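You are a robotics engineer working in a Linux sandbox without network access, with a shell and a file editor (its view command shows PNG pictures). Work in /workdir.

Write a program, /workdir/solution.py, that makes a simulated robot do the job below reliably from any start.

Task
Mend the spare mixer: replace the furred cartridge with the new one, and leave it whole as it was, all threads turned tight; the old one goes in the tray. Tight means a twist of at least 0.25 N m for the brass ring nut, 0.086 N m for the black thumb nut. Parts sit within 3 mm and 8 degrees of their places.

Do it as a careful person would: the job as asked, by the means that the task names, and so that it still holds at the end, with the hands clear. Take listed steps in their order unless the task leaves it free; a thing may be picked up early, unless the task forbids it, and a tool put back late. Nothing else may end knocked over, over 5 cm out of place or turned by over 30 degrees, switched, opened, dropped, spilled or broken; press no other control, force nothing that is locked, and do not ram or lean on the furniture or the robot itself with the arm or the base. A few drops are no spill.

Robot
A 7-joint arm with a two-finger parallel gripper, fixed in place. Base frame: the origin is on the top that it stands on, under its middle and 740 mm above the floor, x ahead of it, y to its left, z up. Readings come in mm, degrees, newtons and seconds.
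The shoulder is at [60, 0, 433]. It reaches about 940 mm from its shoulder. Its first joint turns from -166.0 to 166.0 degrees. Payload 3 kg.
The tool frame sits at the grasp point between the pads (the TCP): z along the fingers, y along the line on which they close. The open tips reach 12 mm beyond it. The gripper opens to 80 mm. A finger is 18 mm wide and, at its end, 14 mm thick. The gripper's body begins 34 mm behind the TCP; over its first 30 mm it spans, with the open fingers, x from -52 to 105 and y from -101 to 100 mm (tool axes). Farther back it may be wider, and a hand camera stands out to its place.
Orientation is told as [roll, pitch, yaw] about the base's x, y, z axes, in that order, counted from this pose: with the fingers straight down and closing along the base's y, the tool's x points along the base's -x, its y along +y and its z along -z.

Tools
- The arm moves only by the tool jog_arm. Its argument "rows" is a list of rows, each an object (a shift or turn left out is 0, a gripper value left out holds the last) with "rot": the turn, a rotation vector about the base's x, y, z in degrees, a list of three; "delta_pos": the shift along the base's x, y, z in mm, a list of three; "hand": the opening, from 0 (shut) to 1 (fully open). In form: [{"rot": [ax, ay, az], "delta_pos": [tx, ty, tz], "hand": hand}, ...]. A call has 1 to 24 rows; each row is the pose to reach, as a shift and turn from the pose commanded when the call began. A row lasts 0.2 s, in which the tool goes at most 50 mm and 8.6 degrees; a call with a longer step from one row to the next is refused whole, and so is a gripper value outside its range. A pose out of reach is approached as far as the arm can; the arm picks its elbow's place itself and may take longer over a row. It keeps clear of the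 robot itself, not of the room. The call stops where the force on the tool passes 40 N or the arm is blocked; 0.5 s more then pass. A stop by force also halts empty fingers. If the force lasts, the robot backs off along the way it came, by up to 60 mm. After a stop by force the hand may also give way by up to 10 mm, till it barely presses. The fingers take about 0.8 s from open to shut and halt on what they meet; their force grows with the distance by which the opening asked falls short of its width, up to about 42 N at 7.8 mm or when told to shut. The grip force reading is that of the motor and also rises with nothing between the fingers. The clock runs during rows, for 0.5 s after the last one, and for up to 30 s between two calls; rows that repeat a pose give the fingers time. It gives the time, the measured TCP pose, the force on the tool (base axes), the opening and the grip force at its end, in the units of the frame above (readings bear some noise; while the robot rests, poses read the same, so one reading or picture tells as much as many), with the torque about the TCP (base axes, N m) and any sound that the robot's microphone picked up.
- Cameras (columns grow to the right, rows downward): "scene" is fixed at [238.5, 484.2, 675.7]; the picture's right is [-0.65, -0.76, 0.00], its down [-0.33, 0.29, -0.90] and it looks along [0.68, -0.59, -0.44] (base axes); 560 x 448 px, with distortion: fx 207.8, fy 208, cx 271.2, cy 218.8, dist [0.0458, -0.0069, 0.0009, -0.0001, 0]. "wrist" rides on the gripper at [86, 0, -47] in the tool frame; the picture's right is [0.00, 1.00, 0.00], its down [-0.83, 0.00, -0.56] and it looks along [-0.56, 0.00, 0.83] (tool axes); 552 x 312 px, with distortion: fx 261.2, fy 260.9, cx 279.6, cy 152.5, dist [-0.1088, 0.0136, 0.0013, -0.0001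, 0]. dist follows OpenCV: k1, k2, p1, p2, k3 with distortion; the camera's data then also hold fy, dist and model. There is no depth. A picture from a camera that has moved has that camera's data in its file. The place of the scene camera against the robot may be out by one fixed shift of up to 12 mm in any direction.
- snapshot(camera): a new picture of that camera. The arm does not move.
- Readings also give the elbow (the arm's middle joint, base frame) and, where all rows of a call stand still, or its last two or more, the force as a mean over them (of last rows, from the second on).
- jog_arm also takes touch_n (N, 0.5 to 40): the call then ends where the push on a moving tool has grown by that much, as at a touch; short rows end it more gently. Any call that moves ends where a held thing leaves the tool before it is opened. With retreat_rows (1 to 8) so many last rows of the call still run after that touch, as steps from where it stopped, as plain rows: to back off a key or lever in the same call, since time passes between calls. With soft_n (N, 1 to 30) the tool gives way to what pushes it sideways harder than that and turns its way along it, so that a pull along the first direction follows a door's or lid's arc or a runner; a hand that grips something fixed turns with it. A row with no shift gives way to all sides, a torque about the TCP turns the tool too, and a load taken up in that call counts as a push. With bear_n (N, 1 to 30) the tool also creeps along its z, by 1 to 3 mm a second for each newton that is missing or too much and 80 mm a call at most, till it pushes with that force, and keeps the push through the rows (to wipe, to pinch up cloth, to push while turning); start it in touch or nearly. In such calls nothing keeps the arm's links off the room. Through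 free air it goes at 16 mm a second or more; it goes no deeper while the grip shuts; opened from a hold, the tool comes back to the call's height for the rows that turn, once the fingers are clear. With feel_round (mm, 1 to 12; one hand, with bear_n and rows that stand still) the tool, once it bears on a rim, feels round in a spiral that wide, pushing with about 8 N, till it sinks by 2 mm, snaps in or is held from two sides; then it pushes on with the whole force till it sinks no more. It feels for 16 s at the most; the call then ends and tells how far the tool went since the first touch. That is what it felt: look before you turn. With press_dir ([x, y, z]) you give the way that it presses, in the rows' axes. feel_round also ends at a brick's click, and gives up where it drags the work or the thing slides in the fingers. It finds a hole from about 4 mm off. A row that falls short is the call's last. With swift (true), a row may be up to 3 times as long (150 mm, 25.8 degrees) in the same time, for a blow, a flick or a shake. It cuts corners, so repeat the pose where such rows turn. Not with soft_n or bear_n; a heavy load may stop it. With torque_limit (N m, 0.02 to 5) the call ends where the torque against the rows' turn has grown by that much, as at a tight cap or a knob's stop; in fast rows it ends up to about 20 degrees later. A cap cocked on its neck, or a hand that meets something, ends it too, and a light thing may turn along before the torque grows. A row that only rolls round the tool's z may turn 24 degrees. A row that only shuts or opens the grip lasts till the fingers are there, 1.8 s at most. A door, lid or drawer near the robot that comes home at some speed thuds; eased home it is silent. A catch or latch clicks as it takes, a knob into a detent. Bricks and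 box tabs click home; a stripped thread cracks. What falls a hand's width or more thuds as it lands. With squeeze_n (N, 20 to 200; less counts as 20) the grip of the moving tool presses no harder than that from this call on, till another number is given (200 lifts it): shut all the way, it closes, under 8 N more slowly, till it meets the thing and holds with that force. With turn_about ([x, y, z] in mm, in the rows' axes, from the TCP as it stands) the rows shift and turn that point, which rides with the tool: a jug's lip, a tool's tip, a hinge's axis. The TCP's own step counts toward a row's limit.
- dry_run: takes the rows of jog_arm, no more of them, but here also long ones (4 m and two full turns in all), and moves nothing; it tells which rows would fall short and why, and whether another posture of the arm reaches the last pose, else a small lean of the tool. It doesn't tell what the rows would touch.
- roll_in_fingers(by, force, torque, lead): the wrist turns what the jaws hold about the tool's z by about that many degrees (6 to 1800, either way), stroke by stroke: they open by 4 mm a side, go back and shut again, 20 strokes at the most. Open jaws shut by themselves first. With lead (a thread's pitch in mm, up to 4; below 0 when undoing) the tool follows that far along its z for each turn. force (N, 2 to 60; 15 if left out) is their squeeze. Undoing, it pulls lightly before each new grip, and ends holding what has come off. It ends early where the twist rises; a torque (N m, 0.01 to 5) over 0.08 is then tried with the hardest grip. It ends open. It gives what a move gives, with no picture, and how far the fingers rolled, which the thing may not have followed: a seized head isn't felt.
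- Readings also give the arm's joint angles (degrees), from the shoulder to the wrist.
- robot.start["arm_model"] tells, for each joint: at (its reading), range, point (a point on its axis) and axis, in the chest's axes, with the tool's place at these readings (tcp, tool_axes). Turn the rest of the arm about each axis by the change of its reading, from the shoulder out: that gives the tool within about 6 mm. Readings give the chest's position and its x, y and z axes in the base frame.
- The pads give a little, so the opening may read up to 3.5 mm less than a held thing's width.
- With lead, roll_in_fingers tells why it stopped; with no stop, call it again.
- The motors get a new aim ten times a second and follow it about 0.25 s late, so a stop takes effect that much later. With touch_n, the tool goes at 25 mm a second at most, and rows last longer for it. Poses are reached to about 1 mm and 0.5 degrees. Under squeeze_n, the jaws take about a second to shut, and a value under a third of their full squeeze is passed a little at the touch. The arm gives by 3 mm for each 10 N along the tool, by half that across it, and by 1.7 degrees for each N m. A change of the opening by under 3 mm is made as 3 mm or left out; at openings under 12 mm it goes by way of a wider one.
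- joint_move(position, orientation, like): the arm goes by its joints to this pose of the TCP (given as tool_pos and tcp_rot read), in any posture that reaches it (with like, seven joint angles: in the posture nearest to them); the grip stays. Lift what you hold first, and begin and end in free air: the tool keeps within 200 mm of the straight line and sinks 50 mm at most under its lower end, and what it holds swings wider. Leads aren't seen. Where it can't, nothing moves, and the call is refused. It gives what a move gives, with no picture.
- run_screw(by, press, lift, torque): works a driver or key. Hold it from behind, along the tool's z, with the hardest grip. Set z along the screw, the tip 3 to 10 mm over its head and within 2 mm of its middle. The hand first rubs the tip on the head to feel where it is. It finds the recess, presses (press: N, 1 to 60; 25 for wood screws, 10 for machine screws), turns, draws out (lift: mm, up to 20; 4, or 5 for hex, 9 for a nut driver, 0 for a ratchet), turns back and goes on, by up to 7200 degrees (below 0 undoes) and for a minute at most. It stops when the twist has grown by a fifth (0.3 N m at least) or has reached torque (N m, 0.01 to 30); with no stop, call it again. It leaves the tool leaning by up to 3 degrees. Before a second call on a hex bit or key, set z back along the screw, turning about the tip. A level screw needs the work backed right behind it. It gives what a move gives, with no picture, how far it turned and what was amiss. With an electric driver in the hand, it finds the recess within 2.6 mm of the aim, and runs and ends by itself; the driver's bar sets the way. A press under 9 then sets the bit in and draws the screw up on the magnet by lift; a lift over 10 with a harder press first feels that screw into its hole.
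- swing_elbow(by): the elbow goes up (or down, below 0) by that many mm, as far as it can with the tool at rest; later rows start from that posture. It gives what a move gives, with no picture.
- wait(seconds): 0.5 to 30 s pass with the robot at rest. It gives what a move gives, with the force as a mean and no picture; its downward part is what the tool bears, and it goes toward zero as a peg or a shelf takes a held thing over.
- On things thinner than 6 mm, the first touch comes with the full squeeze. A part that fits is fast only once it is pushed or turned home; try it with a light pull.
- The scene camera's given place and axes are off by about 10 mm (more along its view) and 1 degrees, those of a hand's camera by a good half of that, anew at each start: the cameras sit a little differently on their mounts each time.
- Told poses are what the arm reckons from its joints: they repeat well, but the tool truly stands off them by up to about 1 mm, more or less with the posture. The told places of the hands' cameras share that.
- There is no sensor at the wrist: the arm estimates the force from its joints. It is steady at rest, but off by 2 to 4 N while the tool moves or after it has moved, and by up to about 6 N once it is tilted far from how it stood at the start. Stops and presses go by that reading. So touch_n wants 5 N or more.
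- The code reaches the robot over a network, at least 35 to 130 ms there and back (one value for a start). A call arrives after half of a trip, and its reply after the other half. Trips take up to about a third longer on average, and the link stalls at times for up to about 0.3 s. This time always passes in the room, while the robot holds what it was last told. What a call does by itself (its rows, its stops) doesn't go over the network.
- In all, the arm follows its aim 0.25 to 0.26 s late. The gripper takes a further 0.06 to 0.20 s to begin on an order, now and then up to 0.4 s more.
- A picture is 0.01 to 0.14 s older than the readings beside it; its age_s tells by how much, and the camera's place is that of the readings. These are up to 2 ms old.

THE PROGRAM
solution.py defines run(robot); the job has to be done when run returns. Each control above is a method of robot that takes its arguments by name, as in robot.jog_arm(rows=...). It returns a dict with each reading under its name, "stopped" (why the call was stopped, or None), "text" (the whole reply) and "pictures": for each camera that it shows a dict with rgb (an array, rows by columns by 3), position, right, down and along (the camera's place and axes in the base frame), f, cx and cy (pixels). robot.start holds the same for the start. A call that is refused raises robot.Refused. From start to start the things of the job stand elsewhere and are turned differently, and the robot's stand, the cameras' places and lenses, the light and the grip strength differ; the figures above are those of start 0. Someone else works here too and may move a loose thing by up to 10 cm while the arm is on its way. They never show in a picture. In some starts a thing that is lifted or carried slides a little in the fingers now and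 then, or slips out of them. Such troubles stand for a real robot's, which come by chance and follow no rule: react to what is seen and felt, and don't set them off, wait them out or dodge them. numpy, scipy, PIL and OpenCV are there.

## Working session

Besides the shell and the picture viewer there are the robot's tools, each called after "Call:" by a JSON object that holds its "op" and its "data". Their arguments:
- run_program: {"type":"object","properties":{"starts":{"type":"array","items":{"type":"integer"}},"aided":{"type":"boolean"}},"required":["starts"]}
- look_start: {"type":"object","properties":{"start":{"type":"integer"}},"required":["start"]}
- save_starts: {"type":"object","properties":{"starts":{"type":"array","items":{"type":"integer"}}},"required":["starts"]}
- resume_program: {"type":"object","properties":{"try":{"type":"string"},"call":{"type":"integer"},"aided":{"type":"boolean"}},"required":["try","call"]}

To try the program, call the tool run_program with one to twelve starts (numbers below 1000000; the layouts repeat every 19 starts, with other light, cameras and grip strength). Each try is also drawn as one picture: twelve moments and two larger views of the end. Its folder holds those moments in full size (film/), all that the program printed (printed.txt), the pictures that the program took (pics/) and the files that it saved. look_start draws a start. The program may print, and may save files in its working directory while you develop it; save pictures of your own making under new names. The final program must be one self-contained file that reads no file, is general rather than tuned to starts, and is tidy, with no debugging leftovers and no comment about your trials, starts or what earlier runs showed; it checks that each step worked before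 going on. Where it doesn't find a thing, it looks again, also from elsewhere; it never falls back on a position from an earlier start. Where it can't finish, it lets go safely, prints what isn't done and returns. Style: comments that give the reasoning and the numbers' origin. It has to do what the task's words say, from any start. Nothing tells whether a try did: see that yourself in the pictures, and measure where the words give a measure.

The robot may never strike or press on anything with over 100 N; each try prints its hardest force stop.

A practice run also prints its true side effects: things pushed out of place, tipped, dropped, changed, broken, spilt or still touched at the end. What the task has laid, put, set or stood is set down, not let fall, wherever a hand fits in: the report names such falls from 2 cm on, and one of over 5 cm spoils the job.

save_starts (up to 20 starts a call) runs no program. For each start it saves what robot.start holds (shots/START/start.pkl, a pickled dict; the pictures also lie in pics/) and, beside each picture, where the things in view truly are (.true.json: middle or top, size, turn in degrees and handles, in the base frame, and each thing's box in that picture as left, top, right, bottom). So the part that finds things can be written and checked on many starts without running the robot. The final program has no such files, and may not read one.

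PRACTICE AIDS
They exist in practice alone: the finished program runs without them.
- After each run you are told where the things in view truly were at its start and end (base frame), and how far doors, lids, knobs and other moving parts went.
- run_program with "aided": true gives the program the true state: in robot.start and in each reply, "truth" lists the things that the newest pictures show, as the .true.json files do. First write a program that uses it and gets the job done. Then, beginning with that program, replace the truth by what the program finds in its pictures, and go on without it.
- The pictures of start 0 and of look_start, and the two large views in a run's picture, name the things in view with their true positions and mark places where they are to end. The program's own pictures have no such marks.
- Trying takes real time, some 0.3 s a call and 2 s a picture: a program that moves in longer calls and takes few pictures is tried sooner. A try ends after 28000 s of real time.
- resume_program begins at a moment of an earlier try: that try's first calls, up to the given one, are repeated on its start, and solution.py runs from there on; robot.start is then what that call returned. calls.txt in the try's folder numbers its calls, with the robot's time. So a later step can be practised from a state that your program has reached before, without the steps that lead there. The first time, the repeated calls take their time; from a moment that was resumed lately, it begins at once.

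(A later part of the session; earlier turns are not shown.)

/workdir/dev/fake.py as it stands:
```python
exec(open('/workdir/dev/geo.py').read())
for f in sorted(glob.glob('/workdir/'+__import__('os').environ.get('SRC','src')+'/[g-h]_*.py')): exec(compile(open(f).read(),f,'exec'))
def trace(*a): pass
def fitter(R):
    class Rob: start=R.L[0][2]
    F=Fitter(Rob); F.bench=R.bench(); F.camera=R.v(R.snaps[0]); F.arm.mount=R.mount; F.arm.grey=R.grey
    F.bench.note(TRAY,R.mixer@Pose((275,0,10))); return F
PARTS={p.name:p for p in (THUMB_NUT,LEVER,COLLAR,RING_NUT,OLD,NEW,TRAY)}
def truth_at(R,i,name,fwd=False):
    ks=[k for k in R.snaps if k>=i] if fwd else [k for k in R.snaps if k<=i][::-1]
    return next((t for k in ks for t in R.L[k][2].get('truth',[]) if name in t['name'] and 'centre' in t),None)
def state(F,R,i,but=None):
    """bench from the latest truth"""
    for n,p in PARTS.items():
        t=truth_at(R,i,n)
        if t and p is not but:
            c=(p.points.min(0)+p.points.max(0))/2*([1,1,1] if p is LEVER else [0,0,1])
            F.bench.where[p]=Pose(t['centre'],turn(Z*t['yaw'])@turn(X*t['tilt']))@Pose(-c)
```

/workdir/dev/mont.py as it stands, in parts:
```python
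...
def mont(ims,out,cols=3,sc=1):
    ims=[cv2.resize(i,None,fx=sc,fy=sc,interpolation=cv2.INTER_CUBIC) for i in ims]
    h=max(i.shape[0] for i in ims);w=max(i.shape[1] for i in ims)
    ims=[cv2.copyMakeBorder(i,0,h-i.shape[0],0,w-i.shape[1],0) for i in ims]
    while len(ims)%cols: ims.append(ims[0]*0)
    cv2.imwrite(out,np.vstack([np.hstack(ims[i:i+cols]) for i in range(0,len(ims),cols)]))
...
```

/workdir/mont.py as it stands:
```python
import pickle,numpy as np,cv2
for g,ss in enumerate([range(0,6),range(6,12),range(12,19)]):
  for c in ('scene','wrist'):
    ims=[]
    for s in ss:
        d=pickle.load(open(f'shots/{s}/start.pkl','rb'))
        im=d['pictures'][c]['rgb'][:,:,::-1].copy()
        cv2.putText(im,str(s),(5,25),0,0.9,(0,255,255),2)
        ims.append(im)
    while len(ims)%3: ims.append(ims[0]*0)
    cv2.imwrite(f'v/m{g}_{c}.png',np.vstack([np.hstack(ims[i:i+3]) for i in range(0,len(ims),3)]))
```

```bash
cd /workdir; ls runs/057_start223 | head; ls runs/057_start223/pics | tail -40; tail -150 runs/057_start223/calls.txt | cut -c1-200
```

```text
calls.txt
film
film.png
pics
printed.txt
solution.py
544_wrist.json
544_wrist.png
547_wrist.json
547_wrist.png
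552_wrist.json
552_wrist.png
555_wrist.json
555_wrist.png
561_wrist.json
561_wrist.png
563_wrist.json
563_wrist.png
567_wrist.json
567_wrist.png
571_wrist.json
571_wrist.png
574_wrist.json
574_wrist.png
580_wrist.json
580_wrist.png
583_wrist.json
583_wrist.png
588_wrist.json
588_wrist.png
594_wrist.json
594_wrist.png
597_wrist.json
597_wrist.png
600_wrist.json
600_wrist.png
606_wrist.json
606_wrist.png
612_wrist.json
612_wrist.png
615_wrist.json
615_wrist.png
618_wrist.json
618_wrist.png
623_wrist.json
623_wrist.png
418 869.0 s snapshot
419 869.8 s jog_arm
420 871.2 s jog_arm
421 872.4 s jog_arm
422 874.2 s jog_arm
423 875.6 s joint_move
424 876.8 s jog_arm
425 876.9 s snapshot
426 888.2 s jog_arm
427 888.3 s snapshot
428 907.3 s jog_arm
429 909.9 s jog_arm
430 911.4 s joint_move
431 912.7 s jog_arm
432 912.8 s snapshot
433 913.6 s jog_arm
434 915.0 s jog_arm
435 916.1 s jog_arm
436 917.6 s jog_arm
437 918.7 s jog_arm
438 918.8 s snapshot
439 929.9 s jog_arm
440 931.1 s joint_move
441 931.2 s snapshot
442 947.6 s jog_arm
443 949.1 s joint_move
444 949.2 s snapshot
445 971.8 s jog_arm
446 971.9 s snapshot
447 1000.8 s jog_arm
448 1005.3 s jog_arm
449 1005.4 s snapshot
450 1021.8 s jog_arm
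451 1023.1 s joint_move
452 1024.7 s jog_arm
453 1024.7 s snapshot
454 1033.2 s jog_arm
455 1034.5 s joint_move
456 1034.5 s snapshot
457 1056.2 s jog_arm
458 1058.8 s jog_arm
459 1059.6 s jog_arm
460 1061.5 s joint_move
461 1062.3 s jog_arm
462 1062.4 s snapshot
463 1085.5 s jog_arm
464 1085.6 s snapshot
465 1115.1 s jog_arm
466 1116.3 s joint_move
467 1117.1 s jog_arm
468 1117.2 s snapshot
469 1127.5 s jog_arm
470 1128.8 s joint_move
471 1129.5 s jog_arm
472 1129.6 s snapshot
473 1146.7 s jog_arm
474 1149.4 s jog_arm
475 1150.4 s jog_arm
476 1152.3 s joint_move
477 1153.0 s jog_arm
478 1153.1 s snapshot
479 1179.6 s jog_arm
480 1180.8 s joint_move
481 1180.9 s snapshot
482 1210.0 s jog_arm
483 1212.1 s jog_arm
484 1212.2 s snapshot
485 1220.4 s jog_arm
486 1222.0 s jog_arm
487 1222.0 s snapshot
488 1228.3 s jog_arm
489 1228.4 s snapshot
490 1233.2 s jog_arm
491 1236.2 s jog_arm
492 1236.3 s snapshot
493 1244.1 s jog_arm
494 1245.4 s joint_move
495 1247.2 s jog_arm
496 1247.2 s snapshot
497 1255.5 s jog_arm
498 1256.7 s joint_move
499 1256.8 s snapshot
500 1277.6 s jog_arm
501 1280.2 s jog_arm
502 1281.0 s jog_arm
503 1282.9 s joint_move
504 1283.7 s jog_arm
505 1283.7 s snapshot
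506 1306.7 s jog_arm
507 1306.8 s snapshot
508 1334.8 s jog_arm
509 1339.8 s jog_arm
510 1339.8 s snapshot
511 1345.8 s jog_arm
512 1347.0 s joint_move
513 1348.6 s jog_arm
514 1348.6 s snapshot
515 1355.5 s jog_arm
516 1356.8 s joint_move
517 1356.9 s snapshot
518 1378.0 s jog_arm
519 1380.5 s jog_arm
520 1381.3 s jog_arm
521 1383.2 s joint_move
522 1384.0 s jog_arm
523 1384.1 s snapshot
524 1406.3 s jog_arm
525 1406.4 s snapshot
526 1439.2 s jog_arm
527 1443.5 s jog_arm
528 1445.5 s joint_move
529 1446.7 s jog_arm
530 1446.7 s snapshot
531 1447.6 s jog_arm
532 1448.9 s jog_arm
533 1450.1 s jog_arm
534 1451.9 s jog_arm
535 1453.1 s jog_arm
536 1453.2 s snapshot
537 1464.3 s jog_arm
538 1465.6 s joint_move
539 1465.7 s snapshot
540 1473.7 s jog_arm
541 1475.2 s joint_move
542 1475.3 s snapshot
543 1496.7 s jog_arm
544 1499.7 s jog_arm
545 1501.6 s joint_move
546 1502.6 s jog_arm
547 1502.7 s snapshot
548 1503.5 s jog_arm
549 1504.9 s jog_arm
550 1505.9 s jog_arm
551 1507.7 s jog_arm
552 1508.9 s jog_arm
553 1509.0 s snapshot
554 1520.1 s jog_arm
555 1521.4 s joint_move
556 1521.5 s snapshot
557 1529.5 s jog_arm
558 1531.0 s joint_move
559 1531.0 s snapshot
560 1552.2 s jog_arm
561 1555.2 s jog_arm
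562 1557.2 s joint_move
563 1558.3 s jog_arm
564 1558.4 s snapshot
565 1559.2 s jog_arm
566 1560.6 s jog_arm
567 1561.6 s jog_arm
```

View /workdir/runs/057_start223/film.png

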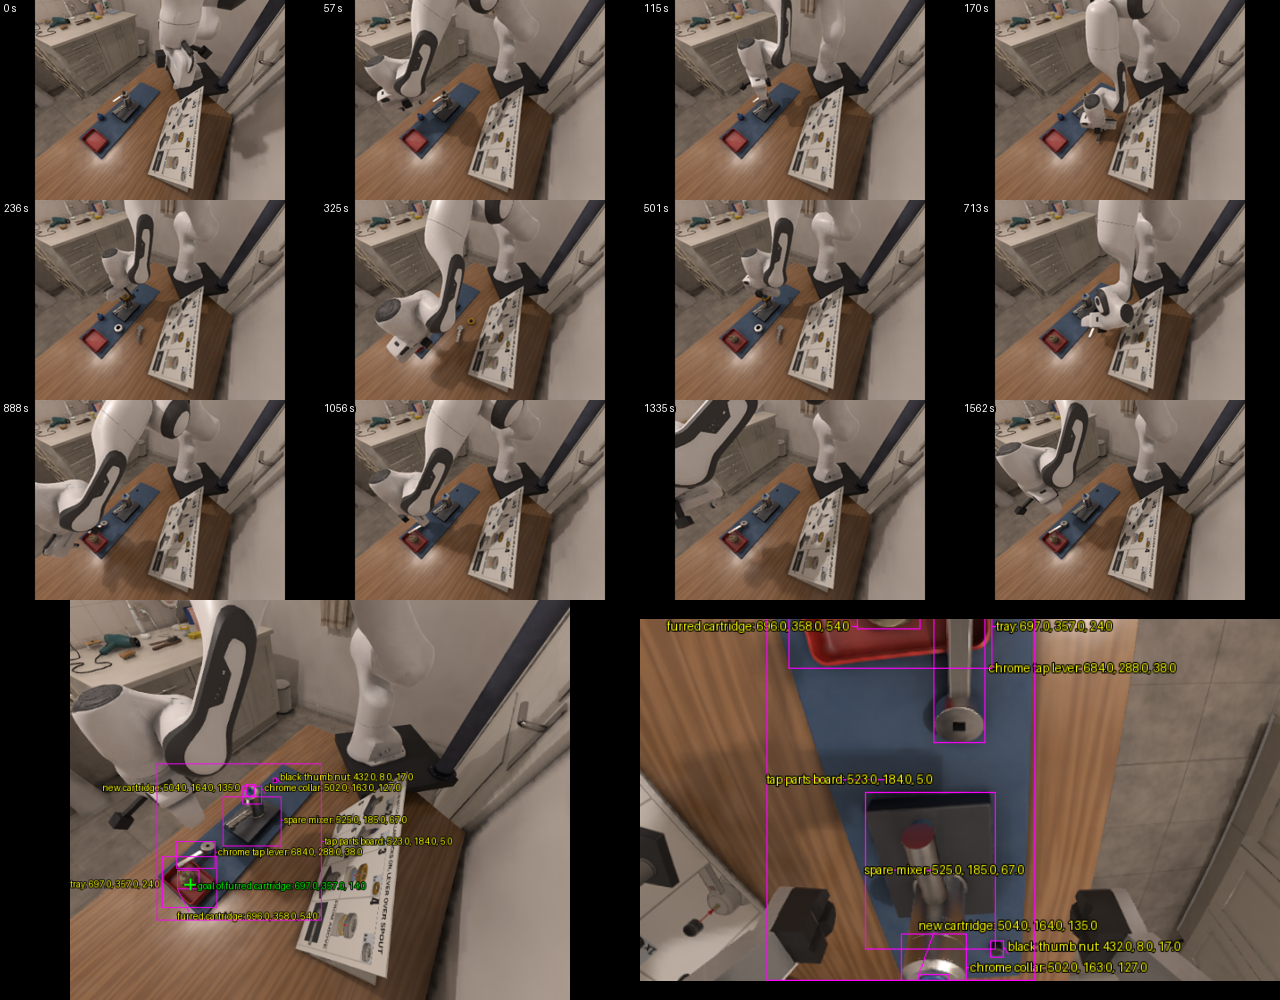

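```bash
cd /workdir && grep -n -i "force\|stop" runs/057_start221/calls.txt | cut -c1-250 | head -40; head -5 runs/057_start221/calls.txt | cut -c1-300
```

```text
1 1.1 s jog_arm
2 6.5 s jog_arm
3 7.5 s jog_arm
4 7.6 s snapshot
5 10.2 s jog_arm
```

```bash
cd /workdir && cat dev/replay.py; cat dev/mont.py | head -40; ls runs/057_start223/pics | grep png | tail -60 | tr '\n' ' '
```

```text
exec(open('/workdir/dev/fake.py').read())
import time
# replay a whole logged run offline to get the exact bench state at its end
class Stop(Exception): pass
def replay(run,upto):
    L=Run(run).L; n=[0]
    class Rob:
        start=L[0][2]
        class Refused(Exception): pass
        def __getattr__(s,name):
            def call(**kw):
                n[0]+=1
                if n[0]>upto: raise Stop
                a,k,r=L[n[0]]; assert a==name,(n,a,name)
                if isinstance(r,str): raise Rob.Refused(r)
                return r
            return call
    keep=[]; init=Fitter.__init__
    def ini(s,r): init(s,r); keep.append(s)
    Fitter.__init__=ini
    try: globals()['run'](Rob())
    except Stop: pass
    Fitter.__init__=init
    return keep[0]
import sys,pickle,cv2,numpy as np
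def mont(ims,out,cols=3,sc=1):
    ims=[cv2.resize(i,None,fx=sc,fy=sc,interpolation=cv2.INTER_CUBIC) for i in ims]
    h=max(i.shape[0] for i in ims);w=max(i.shape[1] for i in ims)
    ims=[cv2.copyMakeBorder(i,0,h-i.shape[0],0,w-i.shape[1],0) for i in ims]
    while len(ims)%cols: ims.append(ims[0]*0)
    cv2.imwrite(out,np.vstack([np.hstack(ims[i:i+cols]) for i in range(0,len(ims),cols)]))
if __name__=='__main__':
    L=pickle.load(open(sys.argv[1]+'/log.pkl','rb'))
    idx=eval(sys.argv[2]); cols=int(sys.argv[3]); sc=float(sys.argv[4])
    crop=eval(sys.argv[6]) if len(sys.argv)>6 else None
    ims=[]
    for i in idx:
        im=L[i]['pic']['rgb'][:,:,::-1].copy()
        if crop: im=im[crop[1]:crop[3],crop[0]:crop[2]].copy()
        im=cv2.resize(im,None,fx=sc,fy=sc,interpolation=cv2.INTER_CUBIC)
        cv2.putText(im,f"{i} {L[i]['tag']}",(3,14),0,0.5,(0,255,255),1); ims.append(im)
    mont(ims,'v/'+sys.argv[5]+'.png',cols,1)
352_wrist.png 372_wrist.png 373_wrist.png 376_wrist.png 377_wrist.png 381_wrist.png 383_wrist.png 397_wrist.png 400_wrist.png 405_wrist.png 408_wrist.png 417_wrist.png 423_wrist.png 427_wrist.png 429_wrist.png 441_wrist.png 451_wrist.png 454_wrist.png 457_wrist.png 462_wrist.png 465_wrist.png 467_wrist.png 474_wrist.png 477_wrist.png 482_wrist.png 488_wrist.png 491_wrist.png 495_wrist.png 497_wrist.png 501_wrist.png 505_wrist.png 508_wrist.png 515_wrist.png 517_wrist.png 522_wrist.png 526_wrist.png 532_wrist.png 536_wrist.png 539_wrist.png 542_wrist.png 544_wrist.png 547_wrist.png 552_wrist.png 555_wrist.png 561_wrist.png 563_wrist.png 567_wrist.png 571_wrist.png 574_wrist.png 580_wrist.png 583_wrist.png 588_wrist.png 594_wrist.png 597_wrist.png 600_wrist.png 606_wrist.png 612_wrist.png 615_wrist.png 618_wrist.png 623_wrist.png 
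```

```bash
cd /workdir && cat src/d_find.py
```

```text
def fit_pose(views, solids, pose, reaches, shift=(5, 5, 1), swing=(1, 1, 6), others=(), axes=None):
    """The pose near this one that fits the pictures best, and how well (0 to 1).

    shift and swing tell how far it may be off along and about the axes (the base's if none).
    """
    axes = np.eye(3) if axes is None else axes

    def place(x):
        return Pose(pose.p + axes @ x[:3], turn(axes @ x[3:]) @ pose.R)

    x, score = fit_edges(views, solids, place, [*shift, *swing], reaches, others)
    return place(x), score


FLAT = (3, 3, 0.001), (0.001, 0.001, 4)     # shift and swing of a thing that stays on the ground


def level_grid(middle, half, cell, z):
    """Points on a level, as [row along y, column along x]."""
    steps = np.arange(-half, half + 1, cell)
    x, y = np.meshgrid(middle[0] + steps, middle[1] + steps)
    return np.stack([x, y, np.full(x.shape, float(z))], -1)


def find_oblong(grid, votes, size):
    """The middle and long way of the oblong with most votes inside and fewest round it. None if there's none."""
    near = level_grid((0, 0), 360, apart(grid[0, 0], grid[0, 1]), 0)
    best, found = 0.2, None
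    for yaw in range(0, 180, 2):
        outside = np.max(np.abs(upright((0, 0, 0), yaw).into(near)[..., :2]) - np.divide(size, 2), -1)
        shape = np.select([outside < 0, outside < 40], [1, -0.5]) / np.sum(outside < 0)
        match = cv2.filter2D(np.float32(votes), -1, np.float32(shape), borderType=cv2.BORDER_CONSTANT)
        if match.max() > best:
            best = match.max()
            found = upright(grid.reshape(-1, 3)[match.argmax()], heading(grid[0, 1] - grid[0, 0]) + yaw)
    return found


def find_board(views):
    """The board's middle and long way, roughly. What isn't blue may only be hidden, so it counts for less."""
    grid = level_grid(SHOULDER, 1000, 8, BOARD_TOP)
    votes = sum(view.sees(grid) * np.where(view.shows(grid, view.paint("blue")), 1, -0.3) for view in views)
    return find_oblong(grid, votes, (BOARD.high - BOARD.low)[:2])


def board_grey(view, board):
    """View.grey for this camera and light, from the colour of the board."""
    pixels = view.project(board.out([(x, y, 0) for x in range(-250, 251, 10) for y in range(-80, 81, 10)]))
    colours = view.sample(pixels)[view.sample(pixels, view.paint("blue"))[:, 0] > 0.5]
    return (np.median(colours, 0) + 4) / np.exp([-0.25, 0, 0.27])


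def calibrate(views, mixer, solids, reaches, hiding=()):
    """Fit the mixer's pose and the camera's mount (which is left in the views) together.

    The camera sits up to 15 mm off its told place. As the hand turns, that error
    turns with it and the mixer's doesn't, so views from all round tell them apart.
    """
    mount = views[0].mount

    def place(x):
        return upright(mixer.p + [x[0], x[1], 0], mixer.yaw + x[2])

    def remount(x):
        return Pose(mount.p + x[3:6], turn(x[6:]) @ mount.R)

    x, score = fit_edges(views, solids, place, (10, 10, 2, 7, 7, 7, 0.7, 0.7, 0.7), reaches,
                         [(hiding, mixer)], remount)
    for view in views:
        view.mount = remount(x)
    return place(x), score


def find_mixer(views, board):
    """The mixer's pose and the fit's score, from views all round and the board's rough place.

    The board's long, lone edges come first, since they are found from far off. They
    leave open at which end the spout is; the mixer's own edges tell that.
    """
    middle = Pose((BOARD.low + BOARD.high) / 2 * X + BOARD_TOP * Z)
    mixer, _ = calibrate(views, board @ middle.inverse(), [BOARD], (24, 16, 10, 6, 3), WHOLE)
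    ends = [mixer @ middle @ upright((0, 0, 0), yaw) @ middle.inverse() for yaw in (0, 180)]
    scores = [fit_pose(views, WHOLE[1:], end, (4, 3, 2), (3, 3, 3), (0.1, 0.1, 0.1))[1] for end in ends]
    return calibrate(views, ends[np.argmax(scores)], [BOARD] + WHOLE, (6, 4, 3, 2, 2))


def attitudes(part):
    """The ways in which a part can lie or lean on something, each turned every way."""
    def all_round(attitude):
        return [turn(Z * yaw) @ attitude for yaw in range(0, 360, 10 if part.span > 1.5 * part.radius else 20)]

    if part in (TRAY, MIXER):
        return [all_round(np.eye(3))]
    if part is LEVER:
        return [all_round(turn(X * roll) @ turn(Y * dip))
                for roll, dip in ((0, 0), (0, 20), (180, 5), (90, -10), (-90, -10), (30, 0), (-30, 0))]
    if LUG in part.solids:
        return [[np.eye(3)], *(all_round(turn(Y * -tilt)) for tilt in (65, 90, 110))]
    return [[np.eye(3)], [turn(X * 180)], *(all_round(turn(Y * -tilt)) for tilt in (35, 90, 140))]


def painted(view, part, pose):
    """How far the part's bulk has its colour, 0 to 1. Mirroring sides and bores may leave only a third of it."""
    pixels = view.project(pose.out(part.bulk))
    inside = np.zeros(view.rgb.shape[:2], np.uint8)
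    cv2.fillConvexPoly(inside, cv2.convexHull(pixels.round().astype(np.int32)), 1)
    return min(1, share(view.paint(part.colour, inside > 0), view.bare[inside > 0]) / 0.3)


def share(values, counting):
    """The mean of the values that count; less if fewer than half of them do."""
    return float(values @ counting / max(counting.sum(), len(counting) / 2, 12))


def likeness(view, part, pose, others):
    """How sure it is, by its edges and colour, that the part is there."""
    _, pixels, normals = view.outline(part.shape, pose, others)
    hits = view.on_edges(*view.nearest_edges(pixels, normals, 2), pose.p)
    return share(hits, view.sample(pixels, view.bare)[:, 0]) * painted(view, part, pose)


def sunk_in(part, pose, others):
    """Whether a part at this pose would be well inside the mixer or the tray. Lighter things may have given way."""
    points = pose.out(part.bulk[::4])
    return np.mean(sum(solid.holds(place.into(points)) for solids, place in others for solid in solids
                       if solids in (MIXER.solids, TRAY.solids))) > 0.1


def search(view, part, ground, others):
    """Look all over a picture for a part. Gives a list of (likeness, pose), the best first.

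    ground is the height of the bare ground that each pixel should show, or -1. Patches of
    the part's colour on it are tried with each way in which the part can lie.
    """
    view.bare = np.float32((ground >= 0) & (ndimage.morphological_gradient(ground, 7) == 0))
    far = np.linalg.norm(view.on_level([view.middle], BOARD_TOP)[0] - view.camera.p)
    size = part.radius * view.focal[0] / far
    paint = view.paint(part.colour) * view.bare
    blobs = cv2.GaussianBlur(paint, (0, 0), 0.6 * size) - 0.7 * cv2.GaussianBlur(paint, (0, 0), 1.8 * size)
    rows, columns = np.nonzero((blobs == ndimage.maximum_filter(blobs, int(2 * size))) & (blobs > 0.08))

    smooth = cv2.GaussianBlur(view.rgb, (0, 0), max(0.8, size / 20))
    slope = np.stack(np.gradient(smooth, axis=(1, 0)), -1) * view.bare[..., None, None]
    steps = np.unique(np.linspace(-size, size, 19).round())
    shifts = np.stack(np.meshgrid(steps, steps), -1).reshape(-1, 1, 2)
    reaches = (max(2, round(size / 6)), 2, 2)

    def laid(attitude, pixel, level):
        rise = part.resting(attitude, np.zeros(3)).out(part.middle)[2]
        return part.resting(attitude, at_height(view.on_level([pixel], level + rise)[0], level))

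    def slid(attitude, patch, level):
        """The best few of the outline's shifts round the patch: edges should run along it, not across."""
        _, pixels, normals = view.outline(part.shape, laid(attitude, patch, level), pixels_apart=max(3, size / 4))
        if len(pixels) < 8:
            return []
        column, row = np.clip((pixels + shifts).round().astype(int), 0, view.size - 1).T
        across, along = (np.linalg.norm(np.einsum("psck,pk->psc", slope[row, column], way), axis=-1)
                         for way in (normals, normals[:, ::-1] * (1, -1)))
        merit = np.mean(np.maximum(across - along, 0) / (across + 4), 0)
        peaks = merit == ndimage.maximum_filter(merit.reshape(len(steps), -1), 3).ravel()
        return [(merit[i], attitude, patch + shifts[i, 0]) for i in np.flatnonzero(peaks)]

    found = []
    for patch in np.c_[columns, rows][np.argsort(-blobs[rows, columns])][:6]:
        column, row = np.clip(patch + circle(1.5 * size)[:, :2], 0, view.size - 1).astype(int).T
        for level, way in itertools.product(set(ground[row, column]) - {-1}, attitudes(part)):
            guesses = [guess for attitude in way for guess in slid(attitude, patch, level)]
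            fits = [fit_pose([view], part.shape, laid(attitude, pixel, level), reaches, (5, 5, 3), (2, 2, 6), others)
                    for _, attitude, pixel in sorted(guesses, key=first, reverse=True)[:3]]
            found += [(likeness(view, part, pose, others), pose) for pose, _ in sorted(fits, key=second)[-1:]
                      if not sunk_in(part, pose, others)]
        if any(like > 0.7 for like, _ in found):        # no wrong fit gets that far
            break
    return sorted(found, key=first, reverse=True)


def best_near(views, part, pose, others):
    """The best fit from starts round a pose. Fits can stick a few mm off, along the longest edges."""
    return max((fit_pose(views, part.shape, Pose(np.multiply(way, part.radius / 4)) @ pose, (6, 4, 2, 2),
                         (3, 3, 3), (4, 4, 6), others) for way in itertools.product((0, -1, 1), repeat=3)), key=second)


def best_attitude(views, part, pose, others):
    """With the part's middle known, try all the ways in which it can lie there."""
    def merit(fit):
        """In doubt it is upright. But from below, the ring nut shows only faint edges, brass on brass."""
        found, score = fit
        favour = 0.03 * (found.tilt < 9) + 0.13 * (part is RING_NUT and found.tilt > 120)
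        return score + favour - sunk_in(part, found, others)

    middle = pose.out(part.middle)
    guesses = [pose] + [Pose(middle - attitude @ part.middle, attitude) for way in attitudes(part) for attitude in way]
    fits = [fit_pose(views, part.shape, guess, (4, 2), (2, 2, 2), (3, 3, 6), others) for guess in guesses]
    return max((fit_pose(views, part.shape, guess, (4, 3, 2, 2), (3, 3, 3), (5, 5, 6), others)
                for guess, _ in sorted(fits, key=second)[-8:]), key=merit)[0]


def turn_to_handle(views, pose, others):
    """The lever's pose that finds most of the handle's edges. The hub alone fits however it is turned."""
    def found(fit):
        outlines = [(view, *view.outline(LEVER.shape, fit, others)) for view in views]
        return sum((view.on_edges(*view.nearest_edges(pixels, normals, 2), fit.p) - 0.2) @ (points[:, 0] > 0)
                   for view, points, pixels, normals in outlines)

    guesses = [pose @ upright((0, 0, 0), spin) for spin in range(0, 360, 6)]
    return max((fit_pose(views, LEVER.shape, guess, (8, 5, 3, 2), (1, 1, 1), (3, 3, 3), others)[0]
                for guess in guesses), key=found)


def turn_to_hole(views, pose, others):
    """The thumb nut's pose with the dark hole in its foot, or None if no picture shows one of its ends."""
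    ends, votes = [pose, pose @ Pose(2 * THUMB_NUT.middle, turn(X * 180))], [0, 0]
    for view, (i, end) in itertools.product(views, enumerate(ends)):
        eye = end.into(view.camera.p)
        facing = -eye[2] / np.linalg.norm(eye)
        if facing > 0.3 and view.sees(end.out(circle(6)), others).all():
            hole, face = (np.median(view.sample(view.project(end.out(circle(r)))).sum(1)) for r in (1, 4.5))
            votes[i] += facing * np.clip(0.85 - hole / face, -0.1, 0.2)     # the hole is darker by a quarter or more
            trace("hole", i, facing, 1 - hole / face)
    return ends[np.argmax(votes)] if any(votes) else None


def turn_to_lug(views, pose):
    """A cartridge's pose with x through its red lug, or None if no picture shows that."""
    spins = np.arange(0, 360, 3)
    spots = pose.out([19.5 * towards(spin) + z * Z for spin in spins for z in (24, 27, 30)])
    red = sum(view.sample(view.project(spots), view.paint("red"))[:, 0] * view.sees(spots, [(CARTRIDGE, pose)])
              for view in views).reshape(len(spins), -1).mean(1)
    red = ndimage.gaussian_filter1d(red, 2, mode="wrap") - ndimage.uniform_filter1d(red, 20, mode="wrap")
    return pose @ upright((0, 0, 0), spins[red.argmax()]) if red.max() > 0.25 else None
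```

```bash
cd /workdir && cat > dev/pm.py <<'EOF'
import sys,cv2,glob
sys.path.insert(0,'/workdir/dev')
from mont import mont
run,a,b,cols,sc=sys.argv[1],int(sys.argv[2]),int(sys.argv[3]),int(sys.argv[4]),float(sys.argv[5])
ims=[]
for f in sorted(glob.glob(f'runs/{run}/pics/*_wrist.png')):
    n=int(f.split('/')[-1][:3])
    if a<=n<=b:
        im=cv2.resize(cv2.imread(f),None,fx=sc,fy=sc,interpolation=cv2.INTER_AREA); cv2.putText(im,str(n),(3,14),0,0.5,(0,255,255),1); ims.append(im)
mont(ims,'v/pm.png',cols,1)
EOF
python dev/pm.py 057_start223 441 530 5 0.6; python dev/build.py runs/057_start223 1 2>&1 | tail -3; cat dev/build.py; cat dev/wrap.py
```

```text
2108 lines
"""build.py [final | RUN CALL]: src/*.py -> solution.py"""
import sys,glob,re
s=''.join(open(f).read() for f in sorted(glob.glob('/workdir/src/*.py')))
if sys.argv[1:]==['final']: s=re.sub(r'(?m)^ *trace\(.*\n','',s)
else:
    s+=open('/workdir/dev/wrap.py').read()
    if sys.argv[1:]==['fault']: s+='_FAULT=0.4\n'
    if len(sys.argv)==3: s+=f'_REPLAY=("/workdir/runs/{sys.argv[1]}/log.pkl",{sys.argv[2]})\n'
open('/workdir/solution.py','w').write(s); compile(s,'s','exec'); print(len(s.split('\n')),'lines')


# ===== dev wrapper =====
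import pickle as _pk, traceback as _tb, time as _tm
_LOG=[]; _TR=[]; _REPLAY=None
def _fmt(a):
    if isinstance(a,(float,np.floating)): return f'{a:.2f}'
    if isinstance(a,np.ndarray): return '['+' '.join(f'{x:.1f}' if abs(x)>9 else f'{x:.2f}' for x in a.ravel())+']'
    if isinstance(a,(list,tuple)): return '('+' '.join(map(_fmt,a))+')'
    if isinstance(a,str) and '\n' in a: return ' | '.join(l for l in a.split('\n') if not l.startswith(('elbow','chest','joint','time_s','tool_pos','tcp_rot','contact_force','opening','grip_force','mean force','stops so')))
    return str(a)
def trace(*a):
    t=next((r['time_s'] for _,_,r in _LOG[::-1] if isinstance(r,dict) and 'time_s' in r),0)
    _TR.append(f'{len(_LOG)-1} {t:.0f}s '+' '.join(map(_fmt,a)))
_FAULT=0; _DROPS=[]; _RNG=[]
def _inject(kw):
    import sys
    f=sys._getframe(3)
    if not _FAULT or f.f_code.co_name!='travel': return False
    arm=f.f_locals['arm']
    if not _RNG: _RNG.append(np.random.default_rng(int(_LOG[0][2]['pictures']['wrist']['rgb'].sum())))
    if not arm.holding or arm.holding in _DROPS or len(kw['rows'])<6 or _RNG[0].random()>_FAULT: return False
    _DROPS.append(arm.holding); k=int(_RNG[0].integers(0,len(kw['rows'])-2))
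    kw['rows']=kw['rows'][:k+3]
    for row in kw['rows'][k:]: row['hand']=min(1,(arm.opening+8)/80)
    trace('INJECT',arm.holding.name); return True
class _Proxy:
    def __init__(s,robot,old=()):
        s._r=robot; s._old=list(old); s.Refused=robot.Refused
        s.start=s._old[0][2] if old else robot.start; _LOG.append(('start',{},s.start))
    def __getattr__(s,name):
        def call(**kw):
            if len(_LOG)<len(s._old):
                n,k,r=s._old[len(_LOG)]; assert n==name,(len(_LOG),n,name)
                if n=='jog_arm':
                    d=np.abs(np.r_[k['rows'][-1]['delta_pos'],k['rows'][-1]['rot']]-np.r_[kw['rows'][-1]['delta_pos'],kw['rows'][-1]['rot']]).max()
                    if d>.5: trace('REPLAY DIFF',d)
                kw=k
            else:
                drop=name=='jog_arm' and _inject(kw)
                try: r=getattr(s._r,name)(**kw)
                except s.Refused as e: r=str(e)
                if drop: r['text']+='\nINJECTED: left the tool'
            _LOG.append((name,kw,r))
            if isinstance(r,str): trace('REFUSED',name,r); raise s.Refused(r)
            if r.get('heard') or (r.get('stopped') and 'touch_n' not in kw) or 'out of reach' in r['text']: trace('!!',name,r['text'])
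            return r
        return call
_run=run
def run(robot):
    old=_pk.load(open(_REPLAY[0],'rb'))[:_REPLAY[1]+1] if _REPLAY else ()
    try: _run(_Proxy(robot,old))
    except Exception: e=_tb.format_exc(); _TR.append(e); print(e[-400:])
    finally:
        trace('END cpu',_tm.process_time()); print(_TR[-1])
        open('trace.txt','w').write('\n'.join(_TR)+'\n'); _pk.dump(_LOG,open('log.pkl','wb'))
```

View /workdir/v/pm.png

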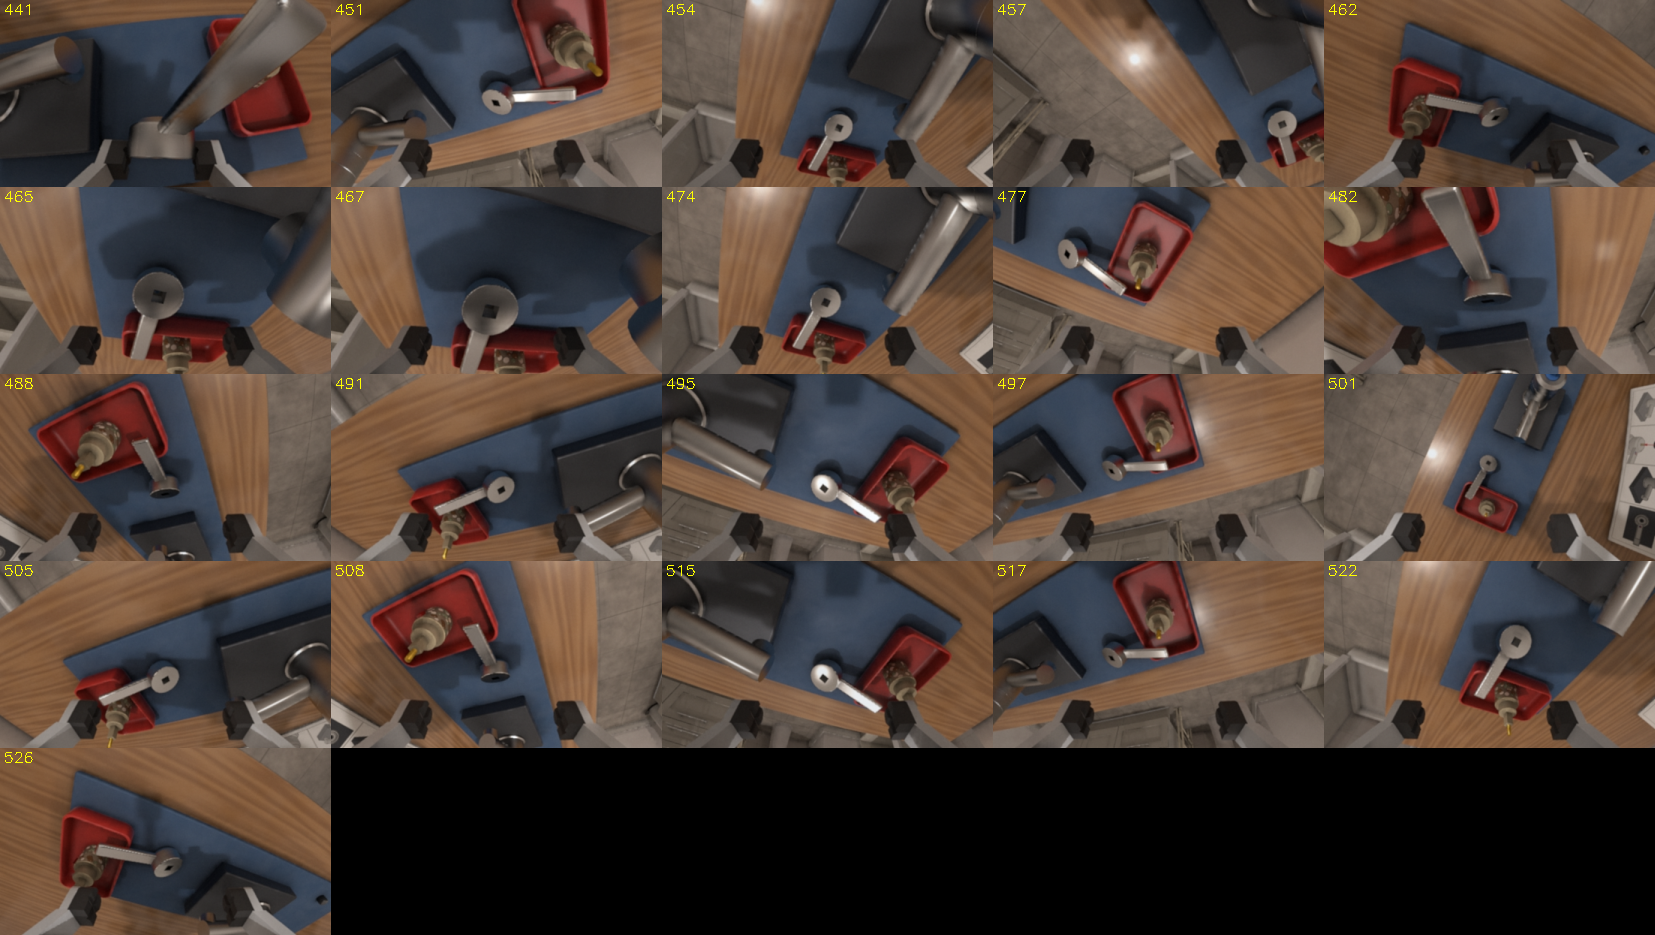

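```bash
cd /workdir && cp old/final_057.py solution.py && python dev/pm.py 057_start223 372 441 4 0.6 && cp v/pm.png v/pm1.png && python dev/pm.py 057_start223 532 623 6 0.5
```

```text
(no output)
```

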